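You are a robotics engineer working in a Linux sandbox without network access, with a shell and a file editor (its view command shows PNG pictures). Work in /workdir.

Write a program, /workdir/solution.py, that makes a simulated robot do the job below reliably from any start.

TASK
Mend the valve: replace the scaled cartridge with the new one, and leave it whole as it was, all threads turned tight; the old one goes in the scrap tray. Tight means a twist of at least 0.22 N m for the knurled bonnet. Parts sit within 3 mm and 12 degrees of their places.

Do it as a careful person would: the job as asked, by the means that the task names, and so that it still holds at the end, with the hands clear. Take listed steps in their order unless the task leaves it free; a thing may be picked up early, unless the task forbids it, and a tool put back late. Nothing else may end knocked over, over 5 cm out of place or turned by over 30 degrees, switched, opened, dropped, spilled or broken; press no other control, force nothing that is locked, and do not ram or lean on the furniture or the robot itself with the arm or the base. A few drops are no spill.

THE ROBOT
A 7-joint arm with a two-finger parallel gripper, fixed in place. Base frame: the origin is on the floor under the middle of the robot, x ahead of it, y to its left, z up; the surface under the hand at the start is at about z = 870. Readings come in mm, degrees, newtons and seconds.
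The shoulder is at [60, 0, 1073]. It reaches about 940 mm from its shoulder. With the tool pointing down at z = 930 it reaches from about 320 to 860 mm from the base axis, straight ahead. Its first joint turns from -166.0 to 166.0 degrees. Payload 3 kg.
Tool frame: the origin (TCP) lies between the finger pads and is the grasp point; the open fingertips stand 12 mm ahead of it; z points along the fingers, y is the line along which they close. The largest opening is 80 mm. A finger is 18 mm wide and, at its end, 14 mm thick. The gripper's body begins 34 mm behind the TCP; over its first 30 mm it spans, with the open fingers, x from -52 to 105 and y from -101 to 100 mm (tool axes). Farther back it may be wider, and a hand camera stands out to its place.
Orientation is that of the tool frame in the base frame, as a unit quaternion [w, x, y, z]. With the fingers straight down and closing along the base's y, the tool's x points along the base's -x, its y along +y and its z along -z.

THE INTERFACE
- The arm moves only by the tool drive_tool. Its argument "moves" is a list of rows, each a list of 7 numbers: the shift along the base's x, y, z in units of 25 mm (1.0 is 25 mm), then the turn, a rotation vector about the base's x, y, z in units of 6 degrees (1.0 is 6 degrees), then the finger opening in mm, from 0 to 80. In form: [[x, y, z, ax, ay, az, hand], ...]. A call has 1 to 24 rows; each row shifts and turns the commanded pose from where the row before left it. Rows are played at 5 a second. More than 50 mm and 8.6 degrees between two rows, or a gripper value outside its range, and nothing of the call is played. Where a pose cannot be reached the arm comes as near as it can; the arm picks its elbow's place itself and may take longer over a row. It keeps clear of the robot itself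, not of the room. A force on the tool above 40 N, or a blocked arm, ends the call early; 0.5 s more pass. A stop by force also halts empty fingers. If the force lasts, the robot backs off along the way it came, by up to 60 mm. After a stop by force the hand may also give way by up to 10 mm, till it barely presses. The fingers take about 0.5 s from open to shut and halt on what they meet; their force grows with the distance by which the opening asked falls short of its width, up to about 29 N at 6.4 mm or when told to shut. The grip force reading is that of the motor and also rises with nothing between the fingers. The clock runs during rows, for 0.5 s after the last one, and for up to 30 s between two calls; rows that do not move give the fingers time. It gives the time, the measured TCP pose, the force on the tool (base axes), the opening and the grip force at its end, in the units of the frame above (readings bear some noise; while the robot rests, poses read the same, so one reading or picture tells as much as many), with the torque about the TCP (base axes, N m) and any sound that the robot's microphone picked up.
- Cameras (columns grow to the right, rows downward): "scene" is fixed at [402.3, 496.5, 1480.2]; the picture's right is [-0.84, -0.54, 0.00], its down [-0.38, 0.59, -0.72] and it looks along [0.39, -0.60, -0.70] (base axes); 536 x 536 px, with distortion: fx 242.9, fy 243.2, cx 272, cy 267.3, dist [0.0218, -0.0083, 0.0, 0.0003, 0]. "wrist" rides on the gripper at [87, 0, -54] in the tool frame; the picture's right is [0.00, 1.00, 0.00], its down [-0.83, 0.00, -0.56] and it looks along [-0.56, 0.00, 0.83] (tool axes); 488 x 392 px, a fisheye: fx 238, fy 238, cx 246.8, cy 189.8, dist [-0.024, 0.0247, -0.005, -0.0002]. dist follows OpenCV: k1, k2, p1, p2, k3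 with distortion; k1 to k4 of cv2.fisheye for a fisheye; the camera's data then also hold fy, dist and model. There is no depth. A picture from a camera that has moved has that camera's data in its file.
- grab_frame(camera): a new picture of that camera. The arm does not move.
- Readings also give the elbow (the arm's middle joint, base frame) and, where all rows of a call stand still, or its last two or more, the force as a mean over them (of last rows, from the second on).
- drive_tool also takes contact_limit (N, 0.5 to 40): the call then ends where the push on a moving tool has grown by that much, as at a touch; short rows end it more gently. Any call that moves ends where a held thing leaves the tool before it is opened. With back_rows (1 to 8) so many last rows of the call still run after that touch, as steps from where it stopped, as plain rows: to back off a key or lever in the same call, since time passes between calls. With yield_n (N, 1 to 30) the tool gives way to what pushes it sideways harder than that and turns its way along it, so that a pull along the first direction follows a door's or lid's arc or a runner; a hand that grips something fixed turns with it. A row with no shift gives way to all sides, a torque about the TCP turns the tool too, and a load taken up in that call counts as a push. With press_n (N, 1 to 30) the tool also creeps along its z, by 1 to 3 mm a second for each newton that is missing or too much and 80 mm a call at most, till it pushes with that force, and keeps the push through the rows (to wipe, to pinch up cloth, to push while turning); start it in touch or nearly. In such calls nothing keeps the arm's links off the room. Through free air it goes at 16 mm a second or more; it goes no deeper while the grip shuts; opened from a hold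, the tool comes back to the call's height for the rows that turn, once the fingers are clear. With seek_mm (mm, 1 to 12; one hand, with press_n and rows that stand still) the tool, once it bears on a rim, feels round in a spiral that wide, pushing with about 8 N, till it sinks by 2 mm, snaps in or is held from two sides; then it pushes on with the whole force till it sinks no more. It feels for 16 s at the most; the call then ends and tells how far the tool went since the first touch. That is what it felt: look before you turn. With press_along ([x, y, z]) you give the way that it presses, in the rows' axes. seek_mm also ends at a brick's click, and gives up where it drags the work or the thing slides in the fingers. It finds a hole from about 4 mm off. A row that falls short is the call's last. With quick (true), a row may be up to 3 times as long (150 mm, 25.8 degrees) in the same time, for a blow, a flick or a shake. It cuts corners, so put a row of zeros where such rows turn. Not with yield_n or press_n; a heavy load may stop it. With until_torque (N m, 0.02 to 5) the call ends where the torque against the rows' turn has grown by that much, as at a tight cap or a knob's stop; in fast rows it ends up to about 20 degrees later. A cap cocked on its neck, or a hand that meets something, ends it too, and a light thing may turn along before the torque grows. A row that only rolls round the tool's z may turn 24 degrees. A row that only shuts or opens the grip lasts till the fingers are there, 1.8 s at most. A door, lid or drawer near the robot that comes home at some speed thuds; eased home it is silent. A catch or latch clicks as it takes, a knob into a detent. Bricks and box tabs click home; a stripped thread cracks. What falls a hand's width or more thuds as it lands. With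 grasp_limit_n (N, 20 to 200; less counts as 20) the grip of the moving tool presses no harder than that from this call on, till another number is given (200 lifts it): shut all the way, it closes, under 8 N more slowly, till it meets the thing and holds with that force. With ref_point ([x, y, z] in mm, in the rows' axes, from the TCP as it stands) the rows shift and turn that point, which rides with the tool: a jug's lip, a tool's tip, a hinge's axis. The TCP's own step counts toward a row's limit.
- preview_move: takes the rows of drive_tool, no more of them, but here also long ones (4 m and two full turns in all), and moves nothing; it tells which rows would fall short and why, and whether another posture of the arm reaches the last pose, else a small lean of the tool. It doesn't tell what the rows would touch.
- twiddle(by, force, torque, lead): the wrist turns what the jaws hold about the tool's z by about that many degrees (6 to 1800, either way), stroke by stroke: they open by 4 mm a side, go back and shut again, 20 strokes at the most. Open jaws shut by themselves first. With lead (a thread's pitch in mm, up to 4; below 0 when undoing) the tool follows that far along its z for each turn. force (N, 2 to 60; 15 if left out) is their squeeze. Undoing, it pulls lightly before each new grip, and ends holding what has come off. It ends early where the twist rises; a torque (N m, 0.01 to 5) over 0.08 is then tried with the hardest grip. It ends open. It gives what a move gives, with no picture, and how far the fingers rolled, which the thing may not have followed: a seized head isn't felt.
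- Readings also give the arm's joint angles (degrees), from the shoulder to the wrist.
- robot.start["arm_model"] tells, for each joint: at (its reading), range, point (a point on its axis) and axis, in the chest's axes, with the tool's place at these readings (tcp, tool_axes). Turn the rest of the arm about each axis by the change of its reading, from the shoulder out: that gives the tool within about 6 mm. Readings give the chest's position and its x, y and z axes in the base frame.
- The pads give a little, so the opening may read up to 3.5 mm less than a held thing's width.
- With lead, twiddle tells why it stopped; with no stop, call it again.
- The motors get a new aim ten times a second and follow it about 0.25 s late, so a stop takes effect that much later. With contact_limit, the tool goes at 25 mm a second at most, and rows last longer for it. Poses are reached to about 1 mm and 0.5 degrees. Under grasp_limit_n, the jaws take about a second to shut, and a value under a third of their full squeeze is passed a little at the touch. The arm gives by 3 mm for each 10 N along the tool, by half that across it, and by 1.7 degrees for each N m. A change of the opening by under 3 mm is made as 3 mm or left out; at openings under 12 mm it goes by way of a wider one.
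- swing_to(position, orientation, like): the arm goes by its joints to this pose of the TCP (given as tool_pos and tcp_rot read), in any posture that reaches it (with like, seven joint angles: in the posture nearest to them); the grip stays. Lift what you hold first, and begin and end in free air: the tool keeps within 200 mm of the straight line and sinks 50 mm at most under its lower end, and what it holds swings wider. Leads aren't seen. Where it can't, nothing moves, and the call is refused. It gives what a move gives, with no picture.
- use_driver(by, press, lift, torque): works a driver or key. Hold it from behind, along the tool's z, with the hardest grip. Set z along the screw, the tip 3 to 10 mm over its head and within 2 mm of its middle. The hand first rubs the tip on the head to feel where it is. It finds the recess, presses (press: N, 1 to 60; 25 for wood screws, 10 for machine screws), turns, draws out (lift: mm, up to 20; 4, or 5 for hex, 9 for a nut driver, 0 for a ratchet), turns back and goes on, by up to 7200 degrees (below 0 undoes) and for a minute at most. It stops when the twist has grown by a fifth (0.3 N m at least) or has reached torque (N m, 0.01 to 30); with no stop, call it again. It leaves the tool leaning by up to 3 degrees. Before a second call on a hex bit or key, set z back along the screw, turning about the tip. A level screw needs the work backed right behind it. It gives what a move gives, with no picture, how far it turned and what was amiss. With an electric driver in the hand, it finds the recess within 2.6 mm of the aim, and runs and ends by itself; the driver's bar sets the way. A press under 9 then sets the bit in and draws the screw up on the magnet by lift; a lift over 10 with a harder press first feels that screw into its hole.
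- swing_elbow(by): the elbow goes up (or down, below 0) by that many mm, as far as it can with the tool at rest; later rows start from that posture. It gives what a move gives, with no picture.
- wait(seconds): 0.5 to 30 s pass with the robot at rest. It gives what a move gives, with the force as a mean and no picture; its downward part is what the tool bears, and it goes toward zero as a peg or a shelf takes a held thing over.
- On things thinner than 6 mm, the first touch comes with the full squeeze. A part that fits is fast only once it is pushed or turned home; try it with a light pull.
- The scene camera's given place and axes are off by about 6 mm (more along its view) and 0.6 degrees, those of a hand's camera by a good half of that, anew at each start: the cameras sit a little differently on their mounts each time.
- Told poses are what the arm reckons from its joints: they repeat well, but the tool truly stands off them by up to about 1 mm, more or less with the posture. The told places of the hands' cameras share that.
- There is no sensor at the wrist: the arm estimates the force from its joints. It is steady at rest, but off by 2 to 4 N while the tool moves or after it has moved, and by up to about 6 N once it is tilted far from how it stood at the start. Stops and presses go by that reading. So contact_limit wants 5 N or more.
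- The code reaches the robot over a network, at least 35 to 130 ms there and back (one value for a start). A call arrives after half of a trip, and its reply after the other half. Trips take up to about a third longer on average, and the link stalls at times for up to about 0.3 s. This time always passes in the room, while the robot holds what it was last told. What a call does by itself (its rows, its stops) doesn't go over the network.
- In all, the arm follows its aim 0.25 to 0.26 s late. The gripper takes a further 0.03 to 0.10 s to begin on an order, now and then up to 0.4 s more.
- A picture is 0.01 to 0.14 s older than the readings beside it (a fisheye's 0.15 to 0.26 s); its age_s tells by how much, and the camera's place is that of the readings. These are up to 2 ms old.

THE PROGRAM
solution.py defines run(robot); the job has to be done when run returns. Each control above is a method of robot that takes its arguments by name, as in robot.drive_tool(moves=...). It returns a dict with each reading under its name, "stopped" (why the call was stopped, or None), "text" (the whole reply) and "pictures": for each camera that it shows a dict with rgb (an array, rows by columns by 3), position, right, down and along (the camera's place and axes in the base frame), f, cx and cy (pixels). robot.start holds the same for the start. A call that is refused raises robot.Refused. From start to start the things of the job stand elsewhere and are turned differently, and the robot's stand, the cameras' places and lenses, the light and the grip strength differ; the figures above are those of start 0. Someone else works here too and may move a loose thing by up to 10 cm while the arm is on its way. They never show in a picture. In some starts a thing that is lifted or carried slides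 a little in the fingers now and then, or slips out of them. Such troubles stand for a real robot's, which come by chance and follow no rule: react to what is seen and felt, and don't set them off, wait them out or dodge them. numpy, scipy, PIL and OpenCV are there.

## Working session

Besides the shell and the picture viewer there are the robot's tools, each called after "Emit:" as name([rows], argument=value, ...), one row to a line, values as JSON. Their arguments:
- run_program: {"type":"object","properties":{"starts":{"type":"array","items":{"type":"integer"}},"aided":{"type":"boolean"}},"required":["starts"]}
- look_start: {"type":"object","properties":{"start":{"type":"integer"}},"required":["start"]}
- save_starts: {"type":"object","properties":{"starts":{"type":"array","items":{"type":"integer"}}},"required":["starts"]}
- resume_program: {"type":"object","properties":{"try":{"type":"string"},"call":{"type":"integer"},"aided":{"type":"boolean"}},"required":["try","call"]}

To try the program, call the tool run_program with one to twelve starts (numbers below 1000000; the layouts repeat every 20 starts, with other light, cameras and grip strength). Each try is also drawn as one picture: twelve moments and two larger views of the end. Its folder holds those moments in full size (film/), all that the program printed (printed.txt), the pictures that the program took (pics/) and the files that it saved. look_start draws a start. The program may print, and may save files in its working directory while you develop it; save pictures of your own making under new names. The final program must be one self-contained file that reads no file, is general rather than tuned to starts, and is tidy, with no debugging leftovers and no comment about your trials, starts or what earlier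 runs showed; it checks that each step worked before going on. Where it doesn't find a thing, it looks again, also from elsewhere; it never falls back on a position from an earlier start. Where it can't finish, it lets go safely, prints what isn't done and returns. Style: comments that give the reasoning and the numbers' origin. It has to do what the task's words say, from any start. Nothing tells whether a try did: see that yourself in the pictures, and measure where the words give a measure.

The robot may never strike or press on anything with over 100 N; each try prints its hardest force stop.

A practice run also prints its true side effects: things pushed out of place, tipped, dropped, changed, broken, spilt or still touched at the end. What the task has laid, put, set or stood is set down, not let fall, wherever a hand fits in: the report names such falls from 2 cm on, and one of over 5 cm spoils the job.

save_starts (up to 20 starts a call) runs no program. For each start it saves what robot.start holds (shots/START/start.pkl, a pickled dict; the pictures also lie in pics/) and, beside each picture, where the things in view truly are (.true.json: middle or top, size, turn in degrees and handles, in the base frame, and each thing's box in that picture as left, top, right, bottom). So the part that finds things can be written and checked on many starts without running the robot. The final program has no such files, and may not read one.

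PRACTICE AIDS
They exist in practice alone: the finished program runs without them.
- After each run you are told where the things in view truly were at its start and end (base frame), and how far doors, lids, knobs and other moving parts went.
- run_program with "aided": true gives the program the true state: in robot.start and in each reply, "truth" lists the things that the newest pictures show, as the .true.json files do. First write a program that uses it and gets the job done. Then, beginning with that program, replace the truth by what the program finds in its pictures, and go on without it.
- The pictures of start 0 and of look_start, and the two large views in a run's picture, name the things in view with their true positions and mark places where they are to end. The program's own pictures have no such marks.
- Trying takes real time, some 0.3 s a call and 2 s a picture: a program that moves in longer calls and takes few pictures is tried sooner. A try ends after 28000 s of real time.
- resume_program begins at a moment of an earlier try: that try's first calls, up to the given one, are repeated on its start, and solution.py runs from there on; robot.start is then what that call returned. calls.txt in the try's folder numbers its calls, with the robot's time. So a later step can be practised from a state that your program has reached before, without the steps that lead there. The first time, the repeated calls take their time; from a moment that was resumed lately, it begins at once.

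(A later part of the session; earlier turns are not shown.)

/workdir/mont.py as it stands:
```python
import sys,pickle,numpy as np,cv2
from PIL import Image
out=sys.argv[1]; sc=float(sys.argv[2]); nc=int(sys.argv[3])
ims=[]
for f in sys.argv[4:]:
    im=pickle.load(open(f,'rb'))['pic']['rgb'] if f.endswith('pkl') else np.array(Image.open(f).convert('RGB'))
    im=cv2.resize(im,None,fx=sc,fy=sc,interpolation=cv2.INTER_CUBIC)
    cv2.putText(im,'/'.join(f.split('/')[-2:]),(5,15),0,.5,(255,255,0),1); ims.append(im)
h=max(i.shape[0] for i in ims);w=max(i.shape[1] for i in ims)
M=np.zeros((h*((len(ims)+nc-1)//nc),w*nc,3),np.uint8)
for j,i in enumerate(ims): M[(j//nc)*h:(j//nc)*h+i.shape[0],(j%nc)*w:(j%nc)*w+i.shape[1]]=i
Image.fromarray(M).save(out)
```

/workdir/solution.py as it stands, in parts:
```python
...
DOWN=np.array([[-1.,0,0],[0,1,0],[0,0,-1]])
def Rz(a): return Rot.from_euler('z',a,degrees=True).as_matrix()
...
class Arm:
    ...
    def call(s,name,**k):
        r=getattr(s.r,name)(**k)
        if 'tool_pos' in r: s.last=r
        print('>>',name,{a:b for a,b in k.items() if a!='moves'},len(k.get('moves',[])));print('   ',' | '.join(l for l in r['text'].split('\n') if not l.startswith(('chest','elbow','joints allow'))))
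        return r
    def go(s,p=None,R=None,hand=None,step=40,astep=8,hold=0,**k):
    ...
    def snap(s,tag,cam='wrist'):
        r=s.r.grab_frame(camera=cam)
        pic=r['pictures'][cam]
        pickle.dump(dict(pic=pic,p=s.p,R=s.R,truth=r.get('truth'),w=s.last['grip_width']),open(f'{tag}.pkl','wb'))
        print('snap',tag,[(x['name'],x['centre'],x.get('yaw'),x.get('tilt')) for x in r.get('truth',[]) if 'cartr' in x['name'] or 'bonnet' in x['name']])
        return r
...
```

```bash
cd /workdir; d=$(ls -d runs/* | tail -1); echo $d; sed 's/| joint angles.*\]//' $d/printed.txt | grep -v '^>>' | cut -c1-260; python3 mont.py a.png 1.3 3 $d/{b0,b4,b5,v1,v2,v4,g1,g2,g3}.pkl
```

```text
runs/005_start0
    t: 147.7 | tool_pos: [654.7, 174.5, 1036.7] | tcp_rot: [-0.006, 0.86, 0.51, 0.004] | ft_force: [0.5, 1.0, -1.4] | moment: [-0.2, 0.06, -0.2] | grip_width: 51.1 | grasp_force: 29.3 
snap b0 [('new cartridge', [543.0, 295.0, 900.0], -101.0, 0), ('knurled bonnet', [655.0, 175.0, 1032.0], 154.0, 1), ('scaled cartridge', [653.0, 175.0, 972.0], -90.0, 0)]
    t: 152.3 | tool_pos: [655.2, 174.1, 1040.6] | tcp_rot: [-0.002, 0.709, -0.705, 0.0] | ft_force: [-0.1, 0.2, 0.2] | moment: [0.04, 0.08, -0.06] | grip_width: 51.1 | grasp_force: 29.1 
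    t: 155.4 | tool_pos: [653.7, 175.7, 1040.3] | tcp_rot: [-0.001, 0.0, 1.0, -0.001] | ft_force: [-1.0, 0.0, -1.5] | moment: [0.03, -0.06, -0.14] | grip_width: 51.1 | grasp_force: 29.3 
snap b1 [('new cartridge', [543.0, 295.0, 900.0], -101.0, 0), ('knurled bonnet', [654.0, 176.0, 1036.0], -88.0, 1), ('scaled cartridge', [653.0, 175.0, 972.0], -90.0, 0)]
    t: 157.0 | tool_pos: [689.5, 54.6, 1040.3] | tcp_rot: [0.0, 0.004, 1.0, 0.0] | ft_force: [1.6, 0.7, -2.4] | moment: [-0.07, 0.15, -0.07] | grip_width: 51.1 | grasp_force: 28.9 
    t: 158.0 | tool_pos: [690.7, 55.2, 1000.1] | tcp_rot: [0.002, -0.002, 1.0, 0.001] | ft_force: [0.6, 0.5, -1.6] | moment: [0.09, 0.07, -0.14] | grip_width: 51.1 | grasp_force: 29.1 
snap b2 [('new cartridge', [543.0, 295.0, 900.0], -101.0, 0), ('knurled bonnet', [690.0, 55.0, 995.0], -88.0, 0), ('scaled cartridge', [653.0, 175.0, 972.0], -90.0, 0)]
    t: 161.2 | tool_pos: [689.7, 55.2, 999.1] | tcp_rot: [-0.001, -0.705, 0.709, 0.001] | ft_force: [0.6, -0.3, -1.2] | moment: [0.09, 0.22, -0.13] | grip_width: 51.1 | grasp_force: 29.2 
    t: 162.5 | tool_pos: [689.7, 55.2, 911.0] | tcp_rot: [0.0, 0.708, -0.707, 0.0] | ft_force: [1.0, 0.8, -0.5] | moment: [-0.01, 0.18, -0.08] | grip_width: 51.1 | grasp_force: 28.7 
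snap b3 [('new cartridge', [543.0, 295.0, 900.0], -101.0, 0), ('knurled bonnet', [689.0, 55.0, 906.0], 2.0, 1), ('scaled cartridge', [653.0, 175.0, 972.0], -90.0, 0)]
    t: 164.8 | tool_pos: [689.3, 55.2, 888.1] | tcp_rot: [0.001, 0.708, -0.707, -0.001] | ft_force: [1.6, -0.2, 0.9] | moment: [0.09, 0.24, -0.23] | grip_width: 50.8 | grasp_force: 28.9  | stopped in row 8: the force on the tool changed by as much as was asked
snap b4 [('new cartridge', [543.0, 295.0, 900.0], -101.0, 0), ('knurled bonnet', [689.0, 55.0, 884.0], 2.0, 0), ('scaled cartridge', [653.0, 175.0, 972.0], -90.0, 0)]
    t: 166.3 | tool_pos: [689.3, 55.1, 888.1] | tcp_rot: [0.001, 0.708, -0.707, -0.001] | ft_force: [2.0, -0.2, 0.4] | mean force: [1.8, -0.12, 0.44] | moment: [0.08, 0.24, -0.25] | grip_width: 70.0 | grasp_force: 0.2 
    t: 167.4 | tool_pos: [689.7, 54.8, 960.8] | tcp_rot: [0.0, 0.708, -0.707, -0.001] | ft_force: [0.5, 0.1, -1.5] | moment: [-0.01, 0.08, -0.22] | grip_width: 70.0 | grasp_force: 0.1 
snap b5 [('new cartridge', [543.0, 295.0, 900.0], -101.0, 0), ('knurled bonnet', [689.0, 55.0, 884.0], 2.0, 0), ('scaled cartridge', [653.0, 175.0, 972.0], -90.0, 0)]
    t: 170.6 | tool_pos: [690.4, 54.8, 1049.1] | tcp_rot: [-0.003, 0.005, 1.0, 0.001] | ft_force: [0.5, 0.4, -1.6] | moment: [0.0, 0.18, -0.2] | grip_width: 70.0 | grasp_force: 0.1 
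    t: 172.3 | tool_pos: [653.8, 174.9, 1030.2] | tcp_rot: [0.002, -0.004, 1.0, 0.001] | ft_force: [0.2, 0.3, -0.8] | moment: [0.0, 0.04, -0.16] | grip_width: 70.0 | grasp_force: 0.0 
snap v1 [('new cartridge', [543.0, 295.0, 900.0], -101.0, 0), ('knurled bonnet', [689.0, 55.0, 884.0], 2.0, 0), ('scaled cartridge', [653.0, 175.0, 972.0], -90.0, 0)]
    t: 173.5 | tool_pos: [704.1, 175.0, 1029.5] | tcp_rot: [-0.002, 0.0, 1.0, -0.002] | ft_force: [-0.8, 0.1, -0.5] | moment: [0.01, -0.08, -0.1] | grip_width: 70.0 | grasp_force: 0.0 
snap v2 [('new cartridge', [543.0, 295.0, 900.0], -101.0, 0), ('knurled bonnet', [689.0, 55.0, 884.0], 2.0, 0), ('scaled cartridge', [653.0, 175.0, 972.0], -90.0, 0)]
    t: 176.8 | tool_pos: [654.0, 174.5, 1029.1] | tcp_rot: [-0.001, 0.708, -0.706, -0.001] | ft_force: [1.8, 0.1, 0.3] | moment: [0.09, 0.17, -0.09] | grip_width: 70.0 | grasp_force: 0.0 
snap v4 [('new cartridge', [543.0, 295.0, 900.0], -101.0, 0), ('knurled bonnet', [689.0, 55.0, 884.0], 2.0, 0), ('scaled cartridge', [653.0, 175.0, 972.0], -90.0, 0)]
    t: 180.0 | tool_pos: [653.7, 174.4, 1031.1] | tcp_rot: [-0.001, 0.002, 1.0, 0.002] | ft_force: [-0.1, -0.3, -1.4] | moment: [0.05, 0.0, -0.1] | grip_width: 39.9 | grasp_force: 0.0 
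    t: 181.7 | tool_pos: [654.1, 175.5, 997.0] | tcp_rot: [0.001, 0.0, 1.0, -0.002] | ft_force: [-0.1, -0.9, -1.5] | moment: [0.14, 0.02, -0.07] | grip_width: 39.9 | grasp_force: 0.1 
snap g0 [('new cartridge', [543.0, 295.0, 900.0], -101.0, 0), ('knurled bonnet', [689.0, 55.0, 884.0], 2.0, 0), ('scaled cartridge', [653.0, 175.0, 972.0], -90.0, 0)]
    t: 183.3 | tool_pos: [654.2, 175.3, 996.5] | tcp_rot: [0.001, 0.0, 1.0, -0.002] | ft_force: [-0.3, -1.0, -1.7] | mean force: [-0.18, -0.96, -1.48] | moment: [0.14, -0.01, -0.09] | grip_width: 8.4 | grasp_force: 28.7 
snap g1 [('new cartridge', [543.0, 295.0, 900.0], -101.0, 0), ('knurled bonnet', [689.0, 55.0, 884.0], 2.0, 0), ('scaled cartridge', [653.0, 175.0, 973.0], -90.0, 0)]
    t: 184.8 | tool_pos: [654.0, 175.5, 999.5] | tcp_rot: [0.001, 0.0, 1.0, -0.002] | ft_force: [0.2, -0.7, -2.8] | mean force: [0.4, -0.7, -2.59] | moment: [0.13, 0.0, -0.08] | grip_width: 8.4 | grasp_force: 29.5 
    t: 186.3 | tool_pos: [653.9, 175.3, 1002.3] | tcp_rot: [0.001, 0.0, 1.0, -0.002] | ft_force: [-0.2, -0.9, -2.0] | mean force: [-0.15, -0.96, -2.31] | moment: [0.14, -0.02, -0.06] | grip_width: 8.4 | grasp_force: 29.5 
    t: 187.7 | tool_pos: [654.0, 175.3, 1005.3] | tcp_rot: [0.001, 0.0, 1.0, -0.002] | ft_force: [-0.4, -0.9, -2.5] | mean force: [-0.3, -0.94, -2.3] | moment: [0.09, -0.07, -0.06] | grip_width: 8.4 | grasp_force: 29.0 
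    t: 189.2 | tool_pos: [654.0, 175.3, 1008.6] | tcp_rot: [0.001, 0.0, 1.0, -0.002] | ft_force: [-0.1, -1.4, -2.2] | mean force: [-0.22, -1.37, -2.16] | moment: [0.15, 0.01, -0.04] | grip_width: 8.4 | grasp_force: 28.8 
    t: 190.6 | tool_pos: [654.1, 175.4, 1011.9] | tcp_rot: [0.001, 0.001, 1.0, -0.002] | ft_force: [-0.2, -1.2, -1.9] | mean force: [-0.24, -1.21, -1.74] | moment: [0.1, 0.02, -0.06] | grip_width: 8.4 | grasp_force: 29.0 
    t: 192.1 | tool_pos: [653.9, 175.3, 1015.0] | tcp_rot: [0.001, 0.0, 1.0, -0.002] | ft_force: [0.7, -1.1, -2.0] | mean force: [0.51, -0.9, -1.79] | moment: [0.07, 0.16, -0.12] | grip_width: 8.4 | grasp_force: 29.2 
snap g2 [('new cartridge', [543.0, 295.0, 900.0], -101.0, 0), ('knurled bonnet', [689.0, 55.0, 884.0], 2.0, 0), ('scaled cartridge', [653.0, 175.0, 991.0], -90.0, 0)]
    t: 194.2 | tool_pos: [654.0, 175.1, 1040.1] | tcp_rot: [0.001, 0.001, 1.0, -0.002] | ft_force: [1.0, 0.0, -1.5] | moment: [0.1, 0.14, -0.11] | grip_width: 8.4 | grasp_force: 29.5 
snap g3 [('new cartridge', [543.0, 295.0, 900.0], -101.0, 0), ('knurled bonnet', [689.0, 55.0, 884.0], 2.0, 0), ('scaled cartridge', [653.0, 175.0, 1016.0], -90.0, 0)]
```

View /workdir/a.png

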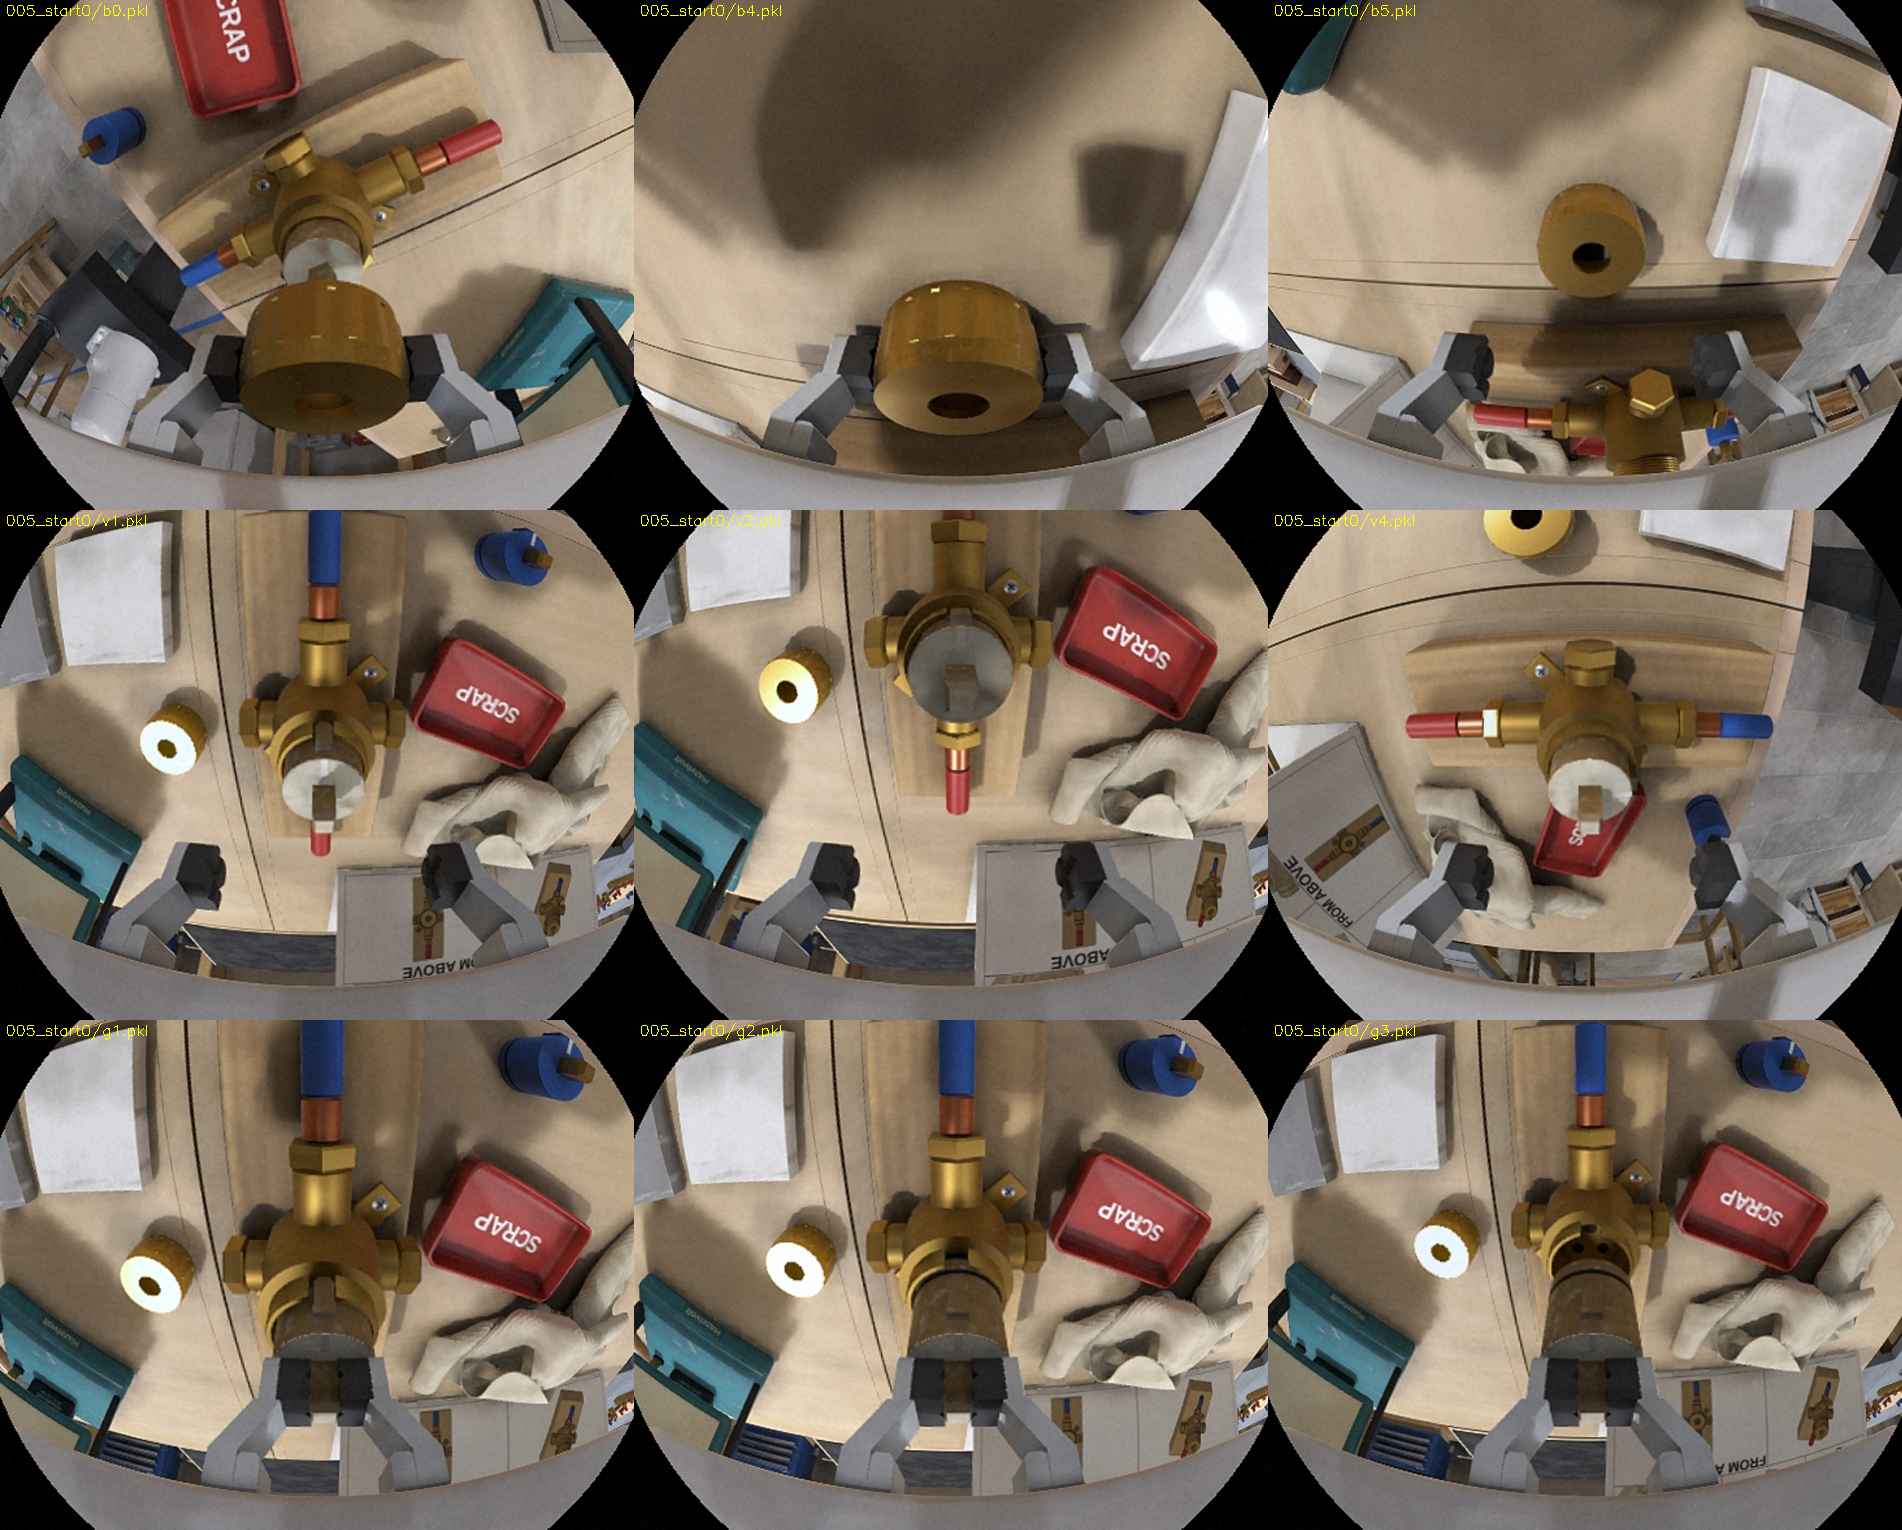

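```bash
cd /workdir; python3 - <<'E'
s=open('lib.py').read()
s=s.replace("('chest','elbow','joints allow')","('chest','elbow','joints allow','joint angles','tcp_rot','mean')")
s=s.replace("print('>>',name,{a:b for a,b in k.items() if a!='moves'},len(k.get('moves',[])));","")
open('lib.py','w').write(s)
E
cat > body.py <<'E'
def run(robot):
    a=Arm(robot); a.hand=0
    V=np.array([653.8,175.,0]); T=np.array([659,311.]); N=np.array([543.,295.])
    a.go([*T,1040],DOWN); a.go([*T,945],DOWN)
    a.go([*T,920],step=4,contact_limit=6); a.snap('t0')
    a.go(hand=40,hold=2); a.go([*T,1040]); a.snap('t1')
    a.go([V[0],V[1],1000],DOWN,hand=80); a.snap('v1')
    a.go([V[0]+50,V[1],1000],DOWN); a.snap('v2')
    a.go([V[0]+75,V[1],1000],DOWN); a.snap('v3')
    a.go([V[0],V[1],1000],Rz(180)@DOWN); a.snap('v4')
    a.go([V[0],V[1],1040],Rz(90)@DOWN)
    a.go([*N,1040],Rz(-11)@DOWN,hand=40)
    a.go([*N,945],Rz(-11)@DOWN); a.snap('n0')
    a.go([*N,925],Rz(-11)@DOWN,step=5)
    a.go(hand=0,hold=2); a.snap('n1')
    a.go([*N,1040]); a.snap('n2')
    a.go([V[0],V[1],1040],DOWN);a.go([V[0],V[1],1030],DOWN); a.snap('i0')
    a.go([V[0],V[1],990],step=2,contact_limit=6); a.snap('i1')
E
cat lib.py body.py > solution.py
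```

```text
(no output)
```

Emit:
resume_program(try="005_start0", call=53, aided=true)

```text
start 0: the program ran to its end; ended at 228 s after 29 calls; force stops 1, the hardest at 42 N; side effects: wj cartridge is still touched; picture: runs/006_start0/film.png
truly, at the start (base frame, mm): new cartridge middle [543.0, 295.0, 900.0], turned -101.0 degrees; knurled bonnet middle [655.0, 175.0, 973.0], turned -90.0 degrees; scaled cartridge middle [654.0, 175.0, 972.0], turned -90.0 degrees; tray top [659.0, 311.0, 874.0], turned -108.0 degrees; stone sample middle [570.0, 19.0, 878.0], turned -96.0 degrees; shower valve middle [655.0, 175.0, 920.0], turned -90.0 degrees; stone sample middle [571.0, -112.0, 878.0], turned -90.0 degrees; flood light head middle [808.0, -145.0, 1023.0], turned to 0.0 degrees (shut 0.0, open 60.0)
truly, at the end (base frame, mm): new cartridge middle [653.0, 176.0, 1015.0], turned -90.0 degrees; knurled bonnet middle [690.0, 54.0, 884.0], turned 2.0 degrees; scaled cartridge middle [652.0, 154.0, 973.0], turned -85.0 degrees; tray top [659.0, 311.0, 874.0], turned -108.0 degrees; shower valve middle [653.0, 154.0, 920.0], turned -86.0 degrees; scrap tray middle [659.0, 311.0, 881.0], turned -108.0 degrees; stone sample middle [570.0, 19.0, 878.0], turned -96.0 degrees; canvas drop cloth middle [767.0, 395.0, 891.0], its own corners [[745.0, 403.0, 872.0], [823.0, 271.0, 871.0], [761.0, 344.0, 928.0], [662.0, 531.0, 872.0]], 17% lying open; stone sample middle [571.0, -112.0, 878.0], turned -90.0 degrees; flood light head middle [808.0, -145.0, 1023.0], turned to 0.0 degrees (shut 0.0, open 60.0); island cabinet drawer middle [681.0, 400.0, 740.0], slid to 0.0 (shut 0.0, open 400.0); shower valve leaflet middle [973.0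, 401.0, 1003.0], turned -92.0 degrees; flood light middle [858.0, -186.0, 955.0], turned -130.0 degrees
truly, parts that move: flood light head turns from 0 (shut) to 60 (open) degrees: 0 at the start, 0 to 0 on the way, 0 at the end; island cabinet drawer slides from 0 (shut) to 400 (open) mm: 0 at the start, 0 to 0 on the way, 0 at the end; drawer cabinet drawer slides from 0 (shut) to 400 (open) mm: 0 at the start, 0 to 0 on the way, 0 at the end
54.1, 174.6, 1039.9] | ft_force: [1.8, 0.2, 0.7] | moment: [0.02, 0.19, -0.11] | grip_width: 80.1 | grasp_force: 0.0 | stops so far: 1, the hardest at 42 N
    t: 218.1 | tool_pos: [543.4, 295.6, 1040.3] | ft_force: [1.2, -1.3, 0.4] | moment: [0.16, 0.16, -0.12] | grip_width: 39.9 | grasp_force: 0.1 | stops so far: 1, the hardest at 42 N
    t: 219.5 | tool_pos: [543.0, 295.2, 944.4] | ft_force: [0.4, -0.3, -0.4] | moment: [0.05, 0.15, -0.13] | grip_width: 39.9 | grasp_force: 0.0 | stops so far: 1, the hardest at 42 N
snap n0 [('new cartridge', [543.0, 295.0, 900.0], -101.0, 0), ('knurled bonnet', [690.0, 54.0, 884.0], 2.0, 0)]
    t: 221.0 | tool_pos: [543.6, 294.9, 924.8] | ft_force: [1.2, 0.4, -0.3] | moment: [-0.01, 0.17, 0.0] | grip_width: 39.9 | grasp_force: 0.0 | stops so far: 1, the hardest at 42 N
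    t: 222.5 | tool_pos: [543.6, 295.0, 925.0] | ft_force: [1.5, 0.7, 0.0] | moment: [0.0, 0.18, -0.03] | grip_width: 8.4 | grasp_force: 29.1 | stops so far: 1, the hardest at 42 N
snap n1 [('new cartridge', [543.0, 295.0, 901.0], -101.0, 0), ('knurled bonnet', [690.0, 54.0, 884.0], 2.0, 0)]
    t: 224.1 | tool_pos: [542.2, 295.4, 1040.6] | ft_force: [1.9, -1.2, -2.1] | moment: [0.21, 0.23, -0.09] | grip_width: 8.4 | grasp_force: 28.7 | stops so far: 1, the hardest at 42 N
snap n2 [('new cartridge', [542.0, 295.0, 1016.0], -101.0, 0), ('knurled bonnet', [690.0, 54.0, 884.0], 2.0, 0), ('scaled cartridge', [651.0, 155.0, 972.0], -84.0, 0)]
    t: 225.8 | tool_pos: [654.6, 175.2, 1040.1] | ft_force: [-0.8, 1.0, 0.2] | moment: [0.26, 0.02, -0.16] | grip_width: 8.4 | grasp_force: 28.9 | stops so far: 1, the hardest at 42 N
    t: 226.7 | tool_pos: [654.2, 176.0, 1038.9] | ft_force: [-1.9, 3.3, 15.5] | moment: [0.05, 0.08, -0.17] | grip_width: 8.4 | grasp_force: 28.6 | stops so far: 1, the hardest at 42 N
snap i0 [('new cartridge', [653.0, 176.0, 1014.0], -90.0, 0), ('knurled bonnet', [690.0, 54.0, 884.0], 2.0, 0), ('scaled cartridge', [652.0, 154.0, 972.0], -85.0, 0)]
    t: 228.1 | tool_pos: [654.0, 175.8, 1039.0] | ft_force: [0.5, 2.1, 1.2] | moment: [0.22, 0.1, -0.13] | grip_width: 8.4 | grasp_force: 28.7 | stops so far: 1, the hardest at 42 N | stopped in row 3: the force on the tool changed by as much as was asked; the commanded pose now lies on the row's line, as far along as the tool got
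snap i1 [('new cartridge', [653.0, 176.0, 1015.0], -90.0, 0), ('knurled bonnet', [690.0, 54.0, 884.0], 2.0, 0), ('scaled cartridge', [652.0, 154.0, 973.0], -85.0, 0)]
```

```bash
cd /workdir; tail -16 runs/005_start0/calls.txt; head -5 runs/006_start0/printed.txt | cut -c1-300
```

```text
38 176.8 s drive_tool
39 177.0 s grab_frame
40 180.0 s drive_tool
41 181.7 s drive_tool
42 181.8 s grab_frame
43 183.3 s drive_tool
44 183.4 s grab_frame
45 184.8 s drive_tool
46 186.3 s drive_tool
47 187.7 s drive_tool
48 189.2 s drive_tool
49 190.6 s drive_tool
50 192.1 s drive_tool
51 192.2 s grab_frame
52 194.2 s drive_tool
53 194.4 s grab_frame
    t: 195.6 | tool_pos: [659.4, 312.0, 1040.2] | ft_force: [2.1, -0.4, 0.1] | moment: [0.09, 0.37, -0.1] | grip_width: 0.0 | grasp_force: 22.9
    t: 196.8 | tool_pos: [659.1, 311.2, 945.1] | ft_force: [1.5, -0.5, 0.0] | moment: [0.1, 0.15, -0.03] | grip_width: 0.0 | grasp_force: 22.8
    t: 198.9 | tool_pos: [659.2, 310.3, 919.3] | ft_force: [1.8, -0.3, 1.1] | moment: [0.22, 0.13, 0.0] | grip_width: 0.0 | grasp_force: 22.8
snap t0 [('new cartridge', [543.0, 295.0, 900.0], -101.0, 0), ('knurled bonnet', [690.0, 54.0, 884.0], 2.0, 0)]
    t: 200.5 | tool_pos: [659.3, 310.3, 919.4] | ft_force: [1.9, -0.2, 1.1] | moment: [0.22, 0.15, -0.01] | grip_width: 39.9 | grasp_force: 0.0
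```

```bash
cd /workdir; cat runs/006_start0/calls.txt | sed -n '40,60p'; ls runs/006_start0/film runs/006_start0/pics; sed -n '5,16p' runs/006_start0/printed.txt | cut -c1-300
```

```text
40 179.7 s drive_tool
41 181.4 s drive_tool
42 181.5 s grab_frame
43 183.0 s drive_tool
44 183.1 s grab_frame
45 184.6 s drive_tool
46 186.0 s drive_tool
47 187.4 s drive_tool
48 188.9 s drive_tool
49 190.3 s drive_tool
50 191.5 s drive_tool
51 191.7 s grab_frame
52 193.7 s drive_tool
53 193.9 s grab_frame
54 195.6 s drive_tool
55 196.8 s drive_tool
56 198.9 s drive_tool
57 199.0 s grab_frame
58 200.5 s drive_tool
59 201.9 s drive_tool
60 202.1 s grab_frame
runs/006_start0/film:
00_128s.png
01_146s.png
02_155s.png
03_165s.png
04_173s.png
05_183s.png
06_183s.png
07_194s.png
08_204s.png
09_215s.png
10_227s.png
11_228s.png

runs/006_start0/pics:
067_wrist.json
067_wrist.png
071_wrist.json
071_wrist.png
074_wrist.json
074_wrist.png
076_wrist.json
076_wrist.png
079_wrist.json
079_wrist.png
081_wrist.json
081_wrist.png
083_wrist.json
083_wrist.png
088_wrist.json
088_wrist.png
091_wrist.json
091_wrist.png
093_wrist.json
093_wrist.png
097_wrist.json
097_wrist.png
099_wrist.json
099_wrist.png
    t: 200.5 | tool_pos: [659.3, 310.3, 919.4] | ft_force: [1.9, -0.2, 1.1] | moment: [0.22, 0.15, -0.01] | grip_width: 39.9 | grasp_force: 0.0
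    t: 201.9 | tool_pos: [658.3, 311.0, 1041.4] | ft_force: [1.4, -0.9, -1.1] | moment: [0.15, 0.1, -0.11] | grip_width: 39.9 | grasp_force: 0.1
snap t1 [('new cartridge', [543.0, 295.0, 900.0], -101.0, 0), ('knurled bonnet', [690.0, 54.0, 884.0], 2.0, 0), ('scaled cartridge', [654.0, 175.0, 972.0], -90.0, 0)]
    t: 203.9 | tool_pos: [656.0, 176.3, 1018.7] | ft_force: [2.1, -1.1, -0.2] | moment: [0.16, 0.25, -0.16] | grip_width: 80.1 | grasp_force: 0.1 | stops so far: 1, the hardest at 42 N | stopped in row 4: the force on the tool passed its limit at 42 N (the readings are from after the stop); the comm
snap v1 [('new cartridge', [543.0, 295.0, 900.0], -101.0, 0), ('knurled bonnet', [690.0, 54.0, 884.0], 2.0, 0), ('scaled cartridge', [653.0, 168.0, 972.0], -89.0, 0)]
    t: 205.1 | tool_pos: [704.0, 176.4, 1001.3] | ft_force: [0.6, -0.8, -0.4] | moment: [0.16, 0.03, -0.09] | grip_width: 80.1 | grasp_force: 0.2 | stops so far: 1, the hardest at 42 N
snap v2 [('new cartridge', [543.0, 295.0, 900.0], -101.0, 0), ('knurled bonnet', [690.0, 54.0, 884.0], 2.0, 0), ('scaled cartridge', [653.0, 168.0, 972.0], -89.0, 0)]
    t: 206.1 | tool_pos: [728.7, 174.5, 999.6] | ft_force: [0.5, -1.8, 1.3] | moment: [0.2, -0.05, -0.16] | grip_width: 80.1 | grasp_force: 0.1 | stops so far: 1, the hardest at 42 N
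snap v3 [('new cartridge', [543.0, 295.0, 900.0], -101.0, 0), ('knurled bonnet', [690.0, 54.0, 884.0], 2.0, 0), ('scaled cartridge', [653.0, 168.0, 972.0], -89.0, 0)]
    t: 211.7 | tool_pos: [652.9, 174.7, 1000.7] | ft_force: [1.6, 0.9, -1.1] | moment: [-0.01, 0.15, -0.11] | grip_width: 80.1 | grasp_force: 0.1 | stops so far: 1, the hardest at 42 N
snap v4 [('new cartridge', [543.0, 295.0, 900.0], -101.0, 0), ('knurled bonnet', [690.0, 54.0, 884.0], 2.0, 0), ('scaled cartridge', [651.0, 155.0, 972.0], -84.0, 0)]
    t: 214.8 | tool_pos: [654.1, 174.6, 1039.9] | ft_force: [1.8, 0.2, 0.7] | moment: [0.02, 0.19, -0.11] | grip_width: 80.1 | grasp_force: 0.0 | stops so far: 1, the hardest at 42 N
```

View /workdir/runs/006_start0/film.png

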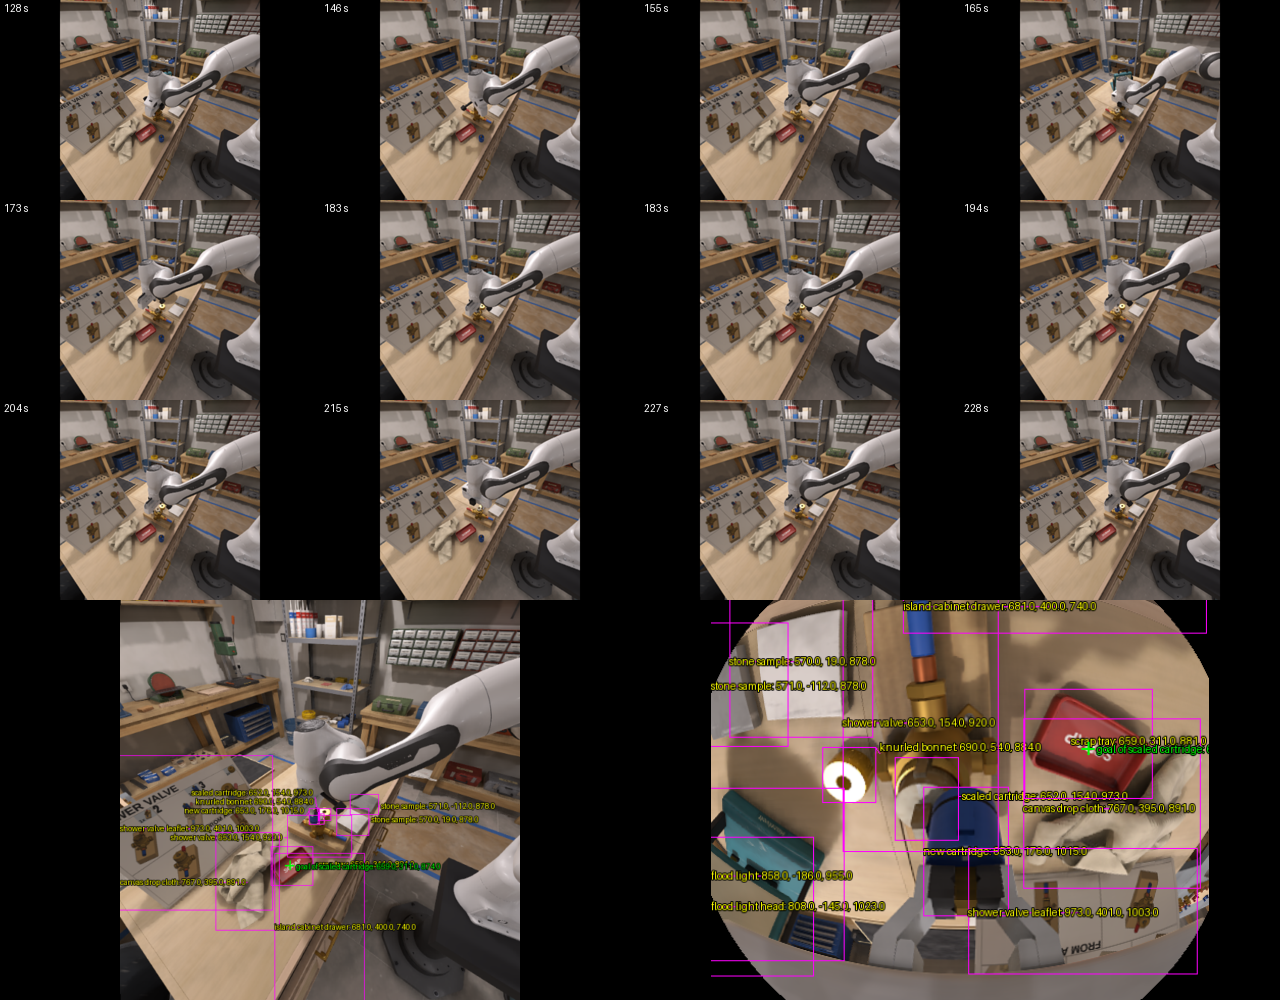

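```bash
cd /workdir; cat > body.py <<'E'
def run(robot):
    a=Arm(robot); a.hand=40
    V=np.array([653.8,175.,0]); T=np.array([659,311.]); N=np.array([543.,295.])
    def held():
        assert a.last['grip_width']>5, 'lost'
    a.go(hand=0,hold=2)
    a.go([V[0],V[1],1040],step=10); held()
    a.go([*T,1030],DOWN); held(); a.go([*T,945],DOWN); held()
    a.go([*T,920],step=4,contact_limit=6); a.snap('t0'); held()
    a.go(hand=40,hold=2); a.go([*T,1040]); a.snap('t1')
    a.go([V[0],V[1],1000],DOWN,hand=80); a.snap('v1')
    a.go([V[0]+50,V[1],1000],DOWN); a.snap('v2')
    a.go([V[0]+75,V[1],1000],DOWN); a.snap('v3')
    a.go([V[0],V[1],1000],Rz(170)@DOWN); a.snap('v4')
    a.go([V[0],V[1],1040],Rz(90)@DOWN)
    a.go([*N,1040],Rz(-11)@DOWN,hand=40)
    a.go([*N,945],Rz(-11)@DOWN); a.snap('n0')
    a.go([*N,915],Rz(-11)@DOWN,step=3,hand=20,contact_limit=5); 
    a.go(a.p+[0,0,1],Rz(-11)@DOWN)
    a.go(hand=0,hold=2); a.snap('n1')
    a.go([*N,1040]);  held()
    a.go([V[0],V[1],1040],DOWN); held(); a.go([V[0],V[1],1030],DOWN); a.snap('i0'); held()
    a.go([V[0],V[1],990],step=2,contact_limit=6); a.snap('i1')
E
cat lib.py body.py > solution.py
```

```text
(no output)
```

Emit:
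resume_program(try="005_start0", call=42, aided=true)

```text
start 0: the program ran to its end; ended at 222 s after 31 calls; force stops 0; side effects: wj cartridge is still touched; picture: runs/007_start0/film.png
truly, at the start (base frame, mm): new cartridge middle [543.0, 295.0, 900.0], turned -101.0 degrees; knurled bonnet middle [655.0, 175.0, 973.0], turned -90.0 degrees; scaled cartridge middle [654.0, 175.0, 972.0], turned -90.0 degrees; tray top [659.0, 311.0, 874.0], turned -108.0 degrees; stone sample middle [570.0, 19.0, 878.0], turned -96.0 degrees; shower valve middle [655.0, 175.0, 920.0], turned -90.0 degrees; stone sample middle [571.0, -112.0, 878.0], turned -90.0 degrees; flood light head middle [808.0, -145.0, 1023.0], turned to 0.0 degrees (shut 0.0, open 60.0)
truly, at the end (base frame, mm): new cartridge middle [653.0, 175.0, 973.0], turned -90.0 degrees; knurled bonnet middle [689.0, 54.0, 884.0], turned 2.0 degrees; scaled cartridge middle [658.0, 311.0, 904.0], turned -90.0 degrees; tray top [659.0, 311.0, 874.0], turned -108.0 degrees; shower valve middle [654.0, 175.0, 920.0], turned -90.0 degrees; scrap tray middle [659.0, 311.0, 881.0], turned -108.0 degrees; stone sample middle [570.0, 19.0, 878.0], turned -96.0 degrees; canvas drop cloth middle [767.0, 395.0, 891.0], its own corners [[745.0, 403.0, 872.0], [823.0, 271.0, 871.0], [761.0, 344.0, 928.0], [662.0, 531.0, 872.0]], 17% lying open; stone sample middle [571.0, -112.0, 878.0], turned -90.0 degrees; island cabinet drawer middle [681.0, 400.0, 740.0], slid to 0.0 (shut 0.0, open 400.0); flood light head middle [808.0, -145.0, 1023.0], turned to 0.0 degrees (shut 0.0, open 60.0); shower valve leaflet middle [973.0, 401.0, 1003.0], turned -92.0 degrees; flood light middle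 [858.0, -186.0, 955.0], turned -130.0 degrees
truly, parts that move: flood light head turns from 0 (shut) to 60 (open) degrees: 0 at the start, 0 to 0 on the way, 0 at the end; island cabinet drawer slides from 0 (shut) to 400 (open) mm: 0 at the start, 0 to 0 on the way, 0 at the end; drawer cabinet drawer slides from 0 (shut) to 400 (open) mm: 0 at the start, 0 to 0 on the way, 0 at the end
89.0, 54.0, 884.0], 2.0, 0), ('scaled cartridge', [658.0, 311.0, 904.0], -90.0, 0)]
    t: 204.1 | tool_pos: [653.9, 174.5, 1039.9] | ft_force: [2.7, -0.8, -1.0] | moment: [0.19, 0.27, -0.23] | grip_width: 80.1 | grasp_force: 0.0
    t: 207.3 | tool_pos: [543.2, 295.6, 1040.5] | ft_force: [1.0, 0.4, 0.3] | moment: [-0.03, 0.15, -0.11] | grip_width: 39.9 | grasp_force: 0.0
    t: 208.6 | tool_pos: [542.7, 296.2, 944.9] | ft_force: [2.0, -0.3, 0.4] | moment: [0.09, 0.28, -0.1] | grip_width: 39.9 | grasp_force: 0.0
snap n0 [('new cartridge', [543.0, 295.0, 900.0], -101.0, 0), ('knurled bonnet', [689.0, 54.0, 884.0], 2.0, 0), ('scaled cartridge', [658.0, 311.0, 904.0], -90.0, 0)]
    t: 211.2 | tool_pos: [542.8, 294.8, 924.4] | ft_force: [1.5, 1.3, 0.1] | moment: [0.02, 0.21, -0.07] | grip_width: 19.9 | grasp_force: 0.1 | stopped in row 9: the force on the tool changed by as much as was asked; the commanded pose now lies on the row's line, as far along as the tool got
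    t: 212.1 | tool_pos: [542.7, 294.9, 925.3] | ft_force: [1.6, 1.1, -0.7] | moment: [-0.03, 0.25, -0.11] | grip_width: 19.9 | grasp_force: 0.0
    t: 213.5 | tool_pos: [542.7, 294.9, 925.3] | ft_force: [1.9, 1.1, -0.9] | moment: [-0.03, 0.27, -0.13] | grip_width: 8.4 | grasp_force: 29.3
snap n1 [('new cartridge', [543.0, 295.0, 901.0], -101.0, 0), ('knurled bonnet', [689.0, 54.0, 884.0], 2.0, 0), ('scaled cartridge', [658.0, 311.0, 904.0], -90.0, 0)]
    t: 214.9 | tool_pos: [542.7, 294.8, 1039.6] | ft_force: [1.5, -0.4, -0.6] | moment: [0.1, 0.27, -0.12] | grip_width: 8.4 | grasp_force: 28.9
    t: 216.6 | tool_pos: [654.7, 174.5, 1040.7] | ft_force: [0.3, -0.1, -0.1] | moment: [0.02, -0.01, -0.03] | grip_width: 8.4 | grasp_force: 28.9
    t: 217.4 | tool_pos: [653.6, 175.7, 1029.6] | ft_force: [-0.2, 0.4, 0.4] | moment: [-0.07, 0.06, 0.0] | grip_width: 8.4 | grasp_force: 29.5
snap i0 [('new cartridge', [654.0, 175.0, 1005.0], -90.0, 0), ('knurled bonnet', [689.0, 54.0, 884.0], 2.0, 0), ('scaled cartridge', [658.0, 311.0, 904.0], -90.0, 0)]
    t: 222.1 | tool_pos: [653.2, 175.1, 997.5] | ft_force: [0.6, -0.2, 0.2] | moment: [0.03, 0.21, 0.01] | grip_width: 8.4 | grasp_force: 28.7 | stopped in row 19: the force on the tool changed by as much as was asked; the commanded pose now lies on the row's line, as far along as the tool got
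snap i1 [('new cartridge', [653.0, 175.0, 973.0], -90.0, 0), ('knurled bonnet', [689.0, 54.0, 884.0], 2.0, 0), ('scaled cartridge', [658.0, 311.0, 904.0], -90.0, 0)]
```

```bash
cd /workdir; d=$(ls -d runs/* | tail -1); echo $d; head -8 $d/printed.txt | cut -c1-260; python3 mont.py a.png 1.3 3 $d/{t0,v1,v2,v3,v4,n0,n1,i0,i1}.pkl
```

```text
runs/007_start0
    t: 182.9 | tool_pos: [653.4, 175.4, 997.0] | ft_force: [0.3, -0.6, -0.5] | moment: [0.06, 0.05, -0.07] | grip_width: 8.4 | grasp_force: 29.1
    t: 184.6 | tool_pos: [654.5, 174.7, 1039.7] | ft_force: [1.6, 0.1, -1.2] | moment: [-0.06, 0.13, -0.12] | grip_width: 8.4 | grasp_force: 29.2
    t: 186.0 | tool_pos: [658.8, 311.0, 1030.0] | ft_force: [1.4, 0.2, -0.1] | moment: [0.05, 0.19, -0.13] | grip_width: 8.4 | grasp_force: 29.0
    t: 187.2 | tool_pos: [659.4, 311.6, 945.3] | ft_force: [-0.4, 0.7, -1.1] | moment: [-0.11, -0.02, 0.0] | grip_width: 8.4 | grasp_force: 28.3
    t: 189.3 | tool_pos: [658.9, 310.7, 928.6] | ft_force: [-0.6, -0.2, 0.1] | moment: [0.1, 0.04, -0.08] | grip_width: 8.4 | grasp_force: 28.8 | stopped in row 7: the force on the tool changed by as much as was asked; the commanded pose now lies on the row's 
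snap t0 [('new cartridge', [543.0, 295.0, 900.0], -101.0, 0), ('knurled bonnet', [689.0, 54.0, 884.0], 2.0, 0), ('scaled cartridge', [658.0, 311.0, 905.0], -90.0, 0)]
    t: 190.9 | tool_pos: [659.0, 310.7, 928.6] | ft_force: [-0.1, -0.5, -0.3] | moment: [0.12, 0.05, -0.08] | grip_width: 40.6 | grasp_force: 0.0
    t: 192.1 | tool_pos: [658.6, 310.8, 1040.2] | ft_force: [1.6, 0.3, -1.4] | moment: [0.06, 0.11, -0.12] | grip_width: 40.6 | grasp_force: 0.0
```

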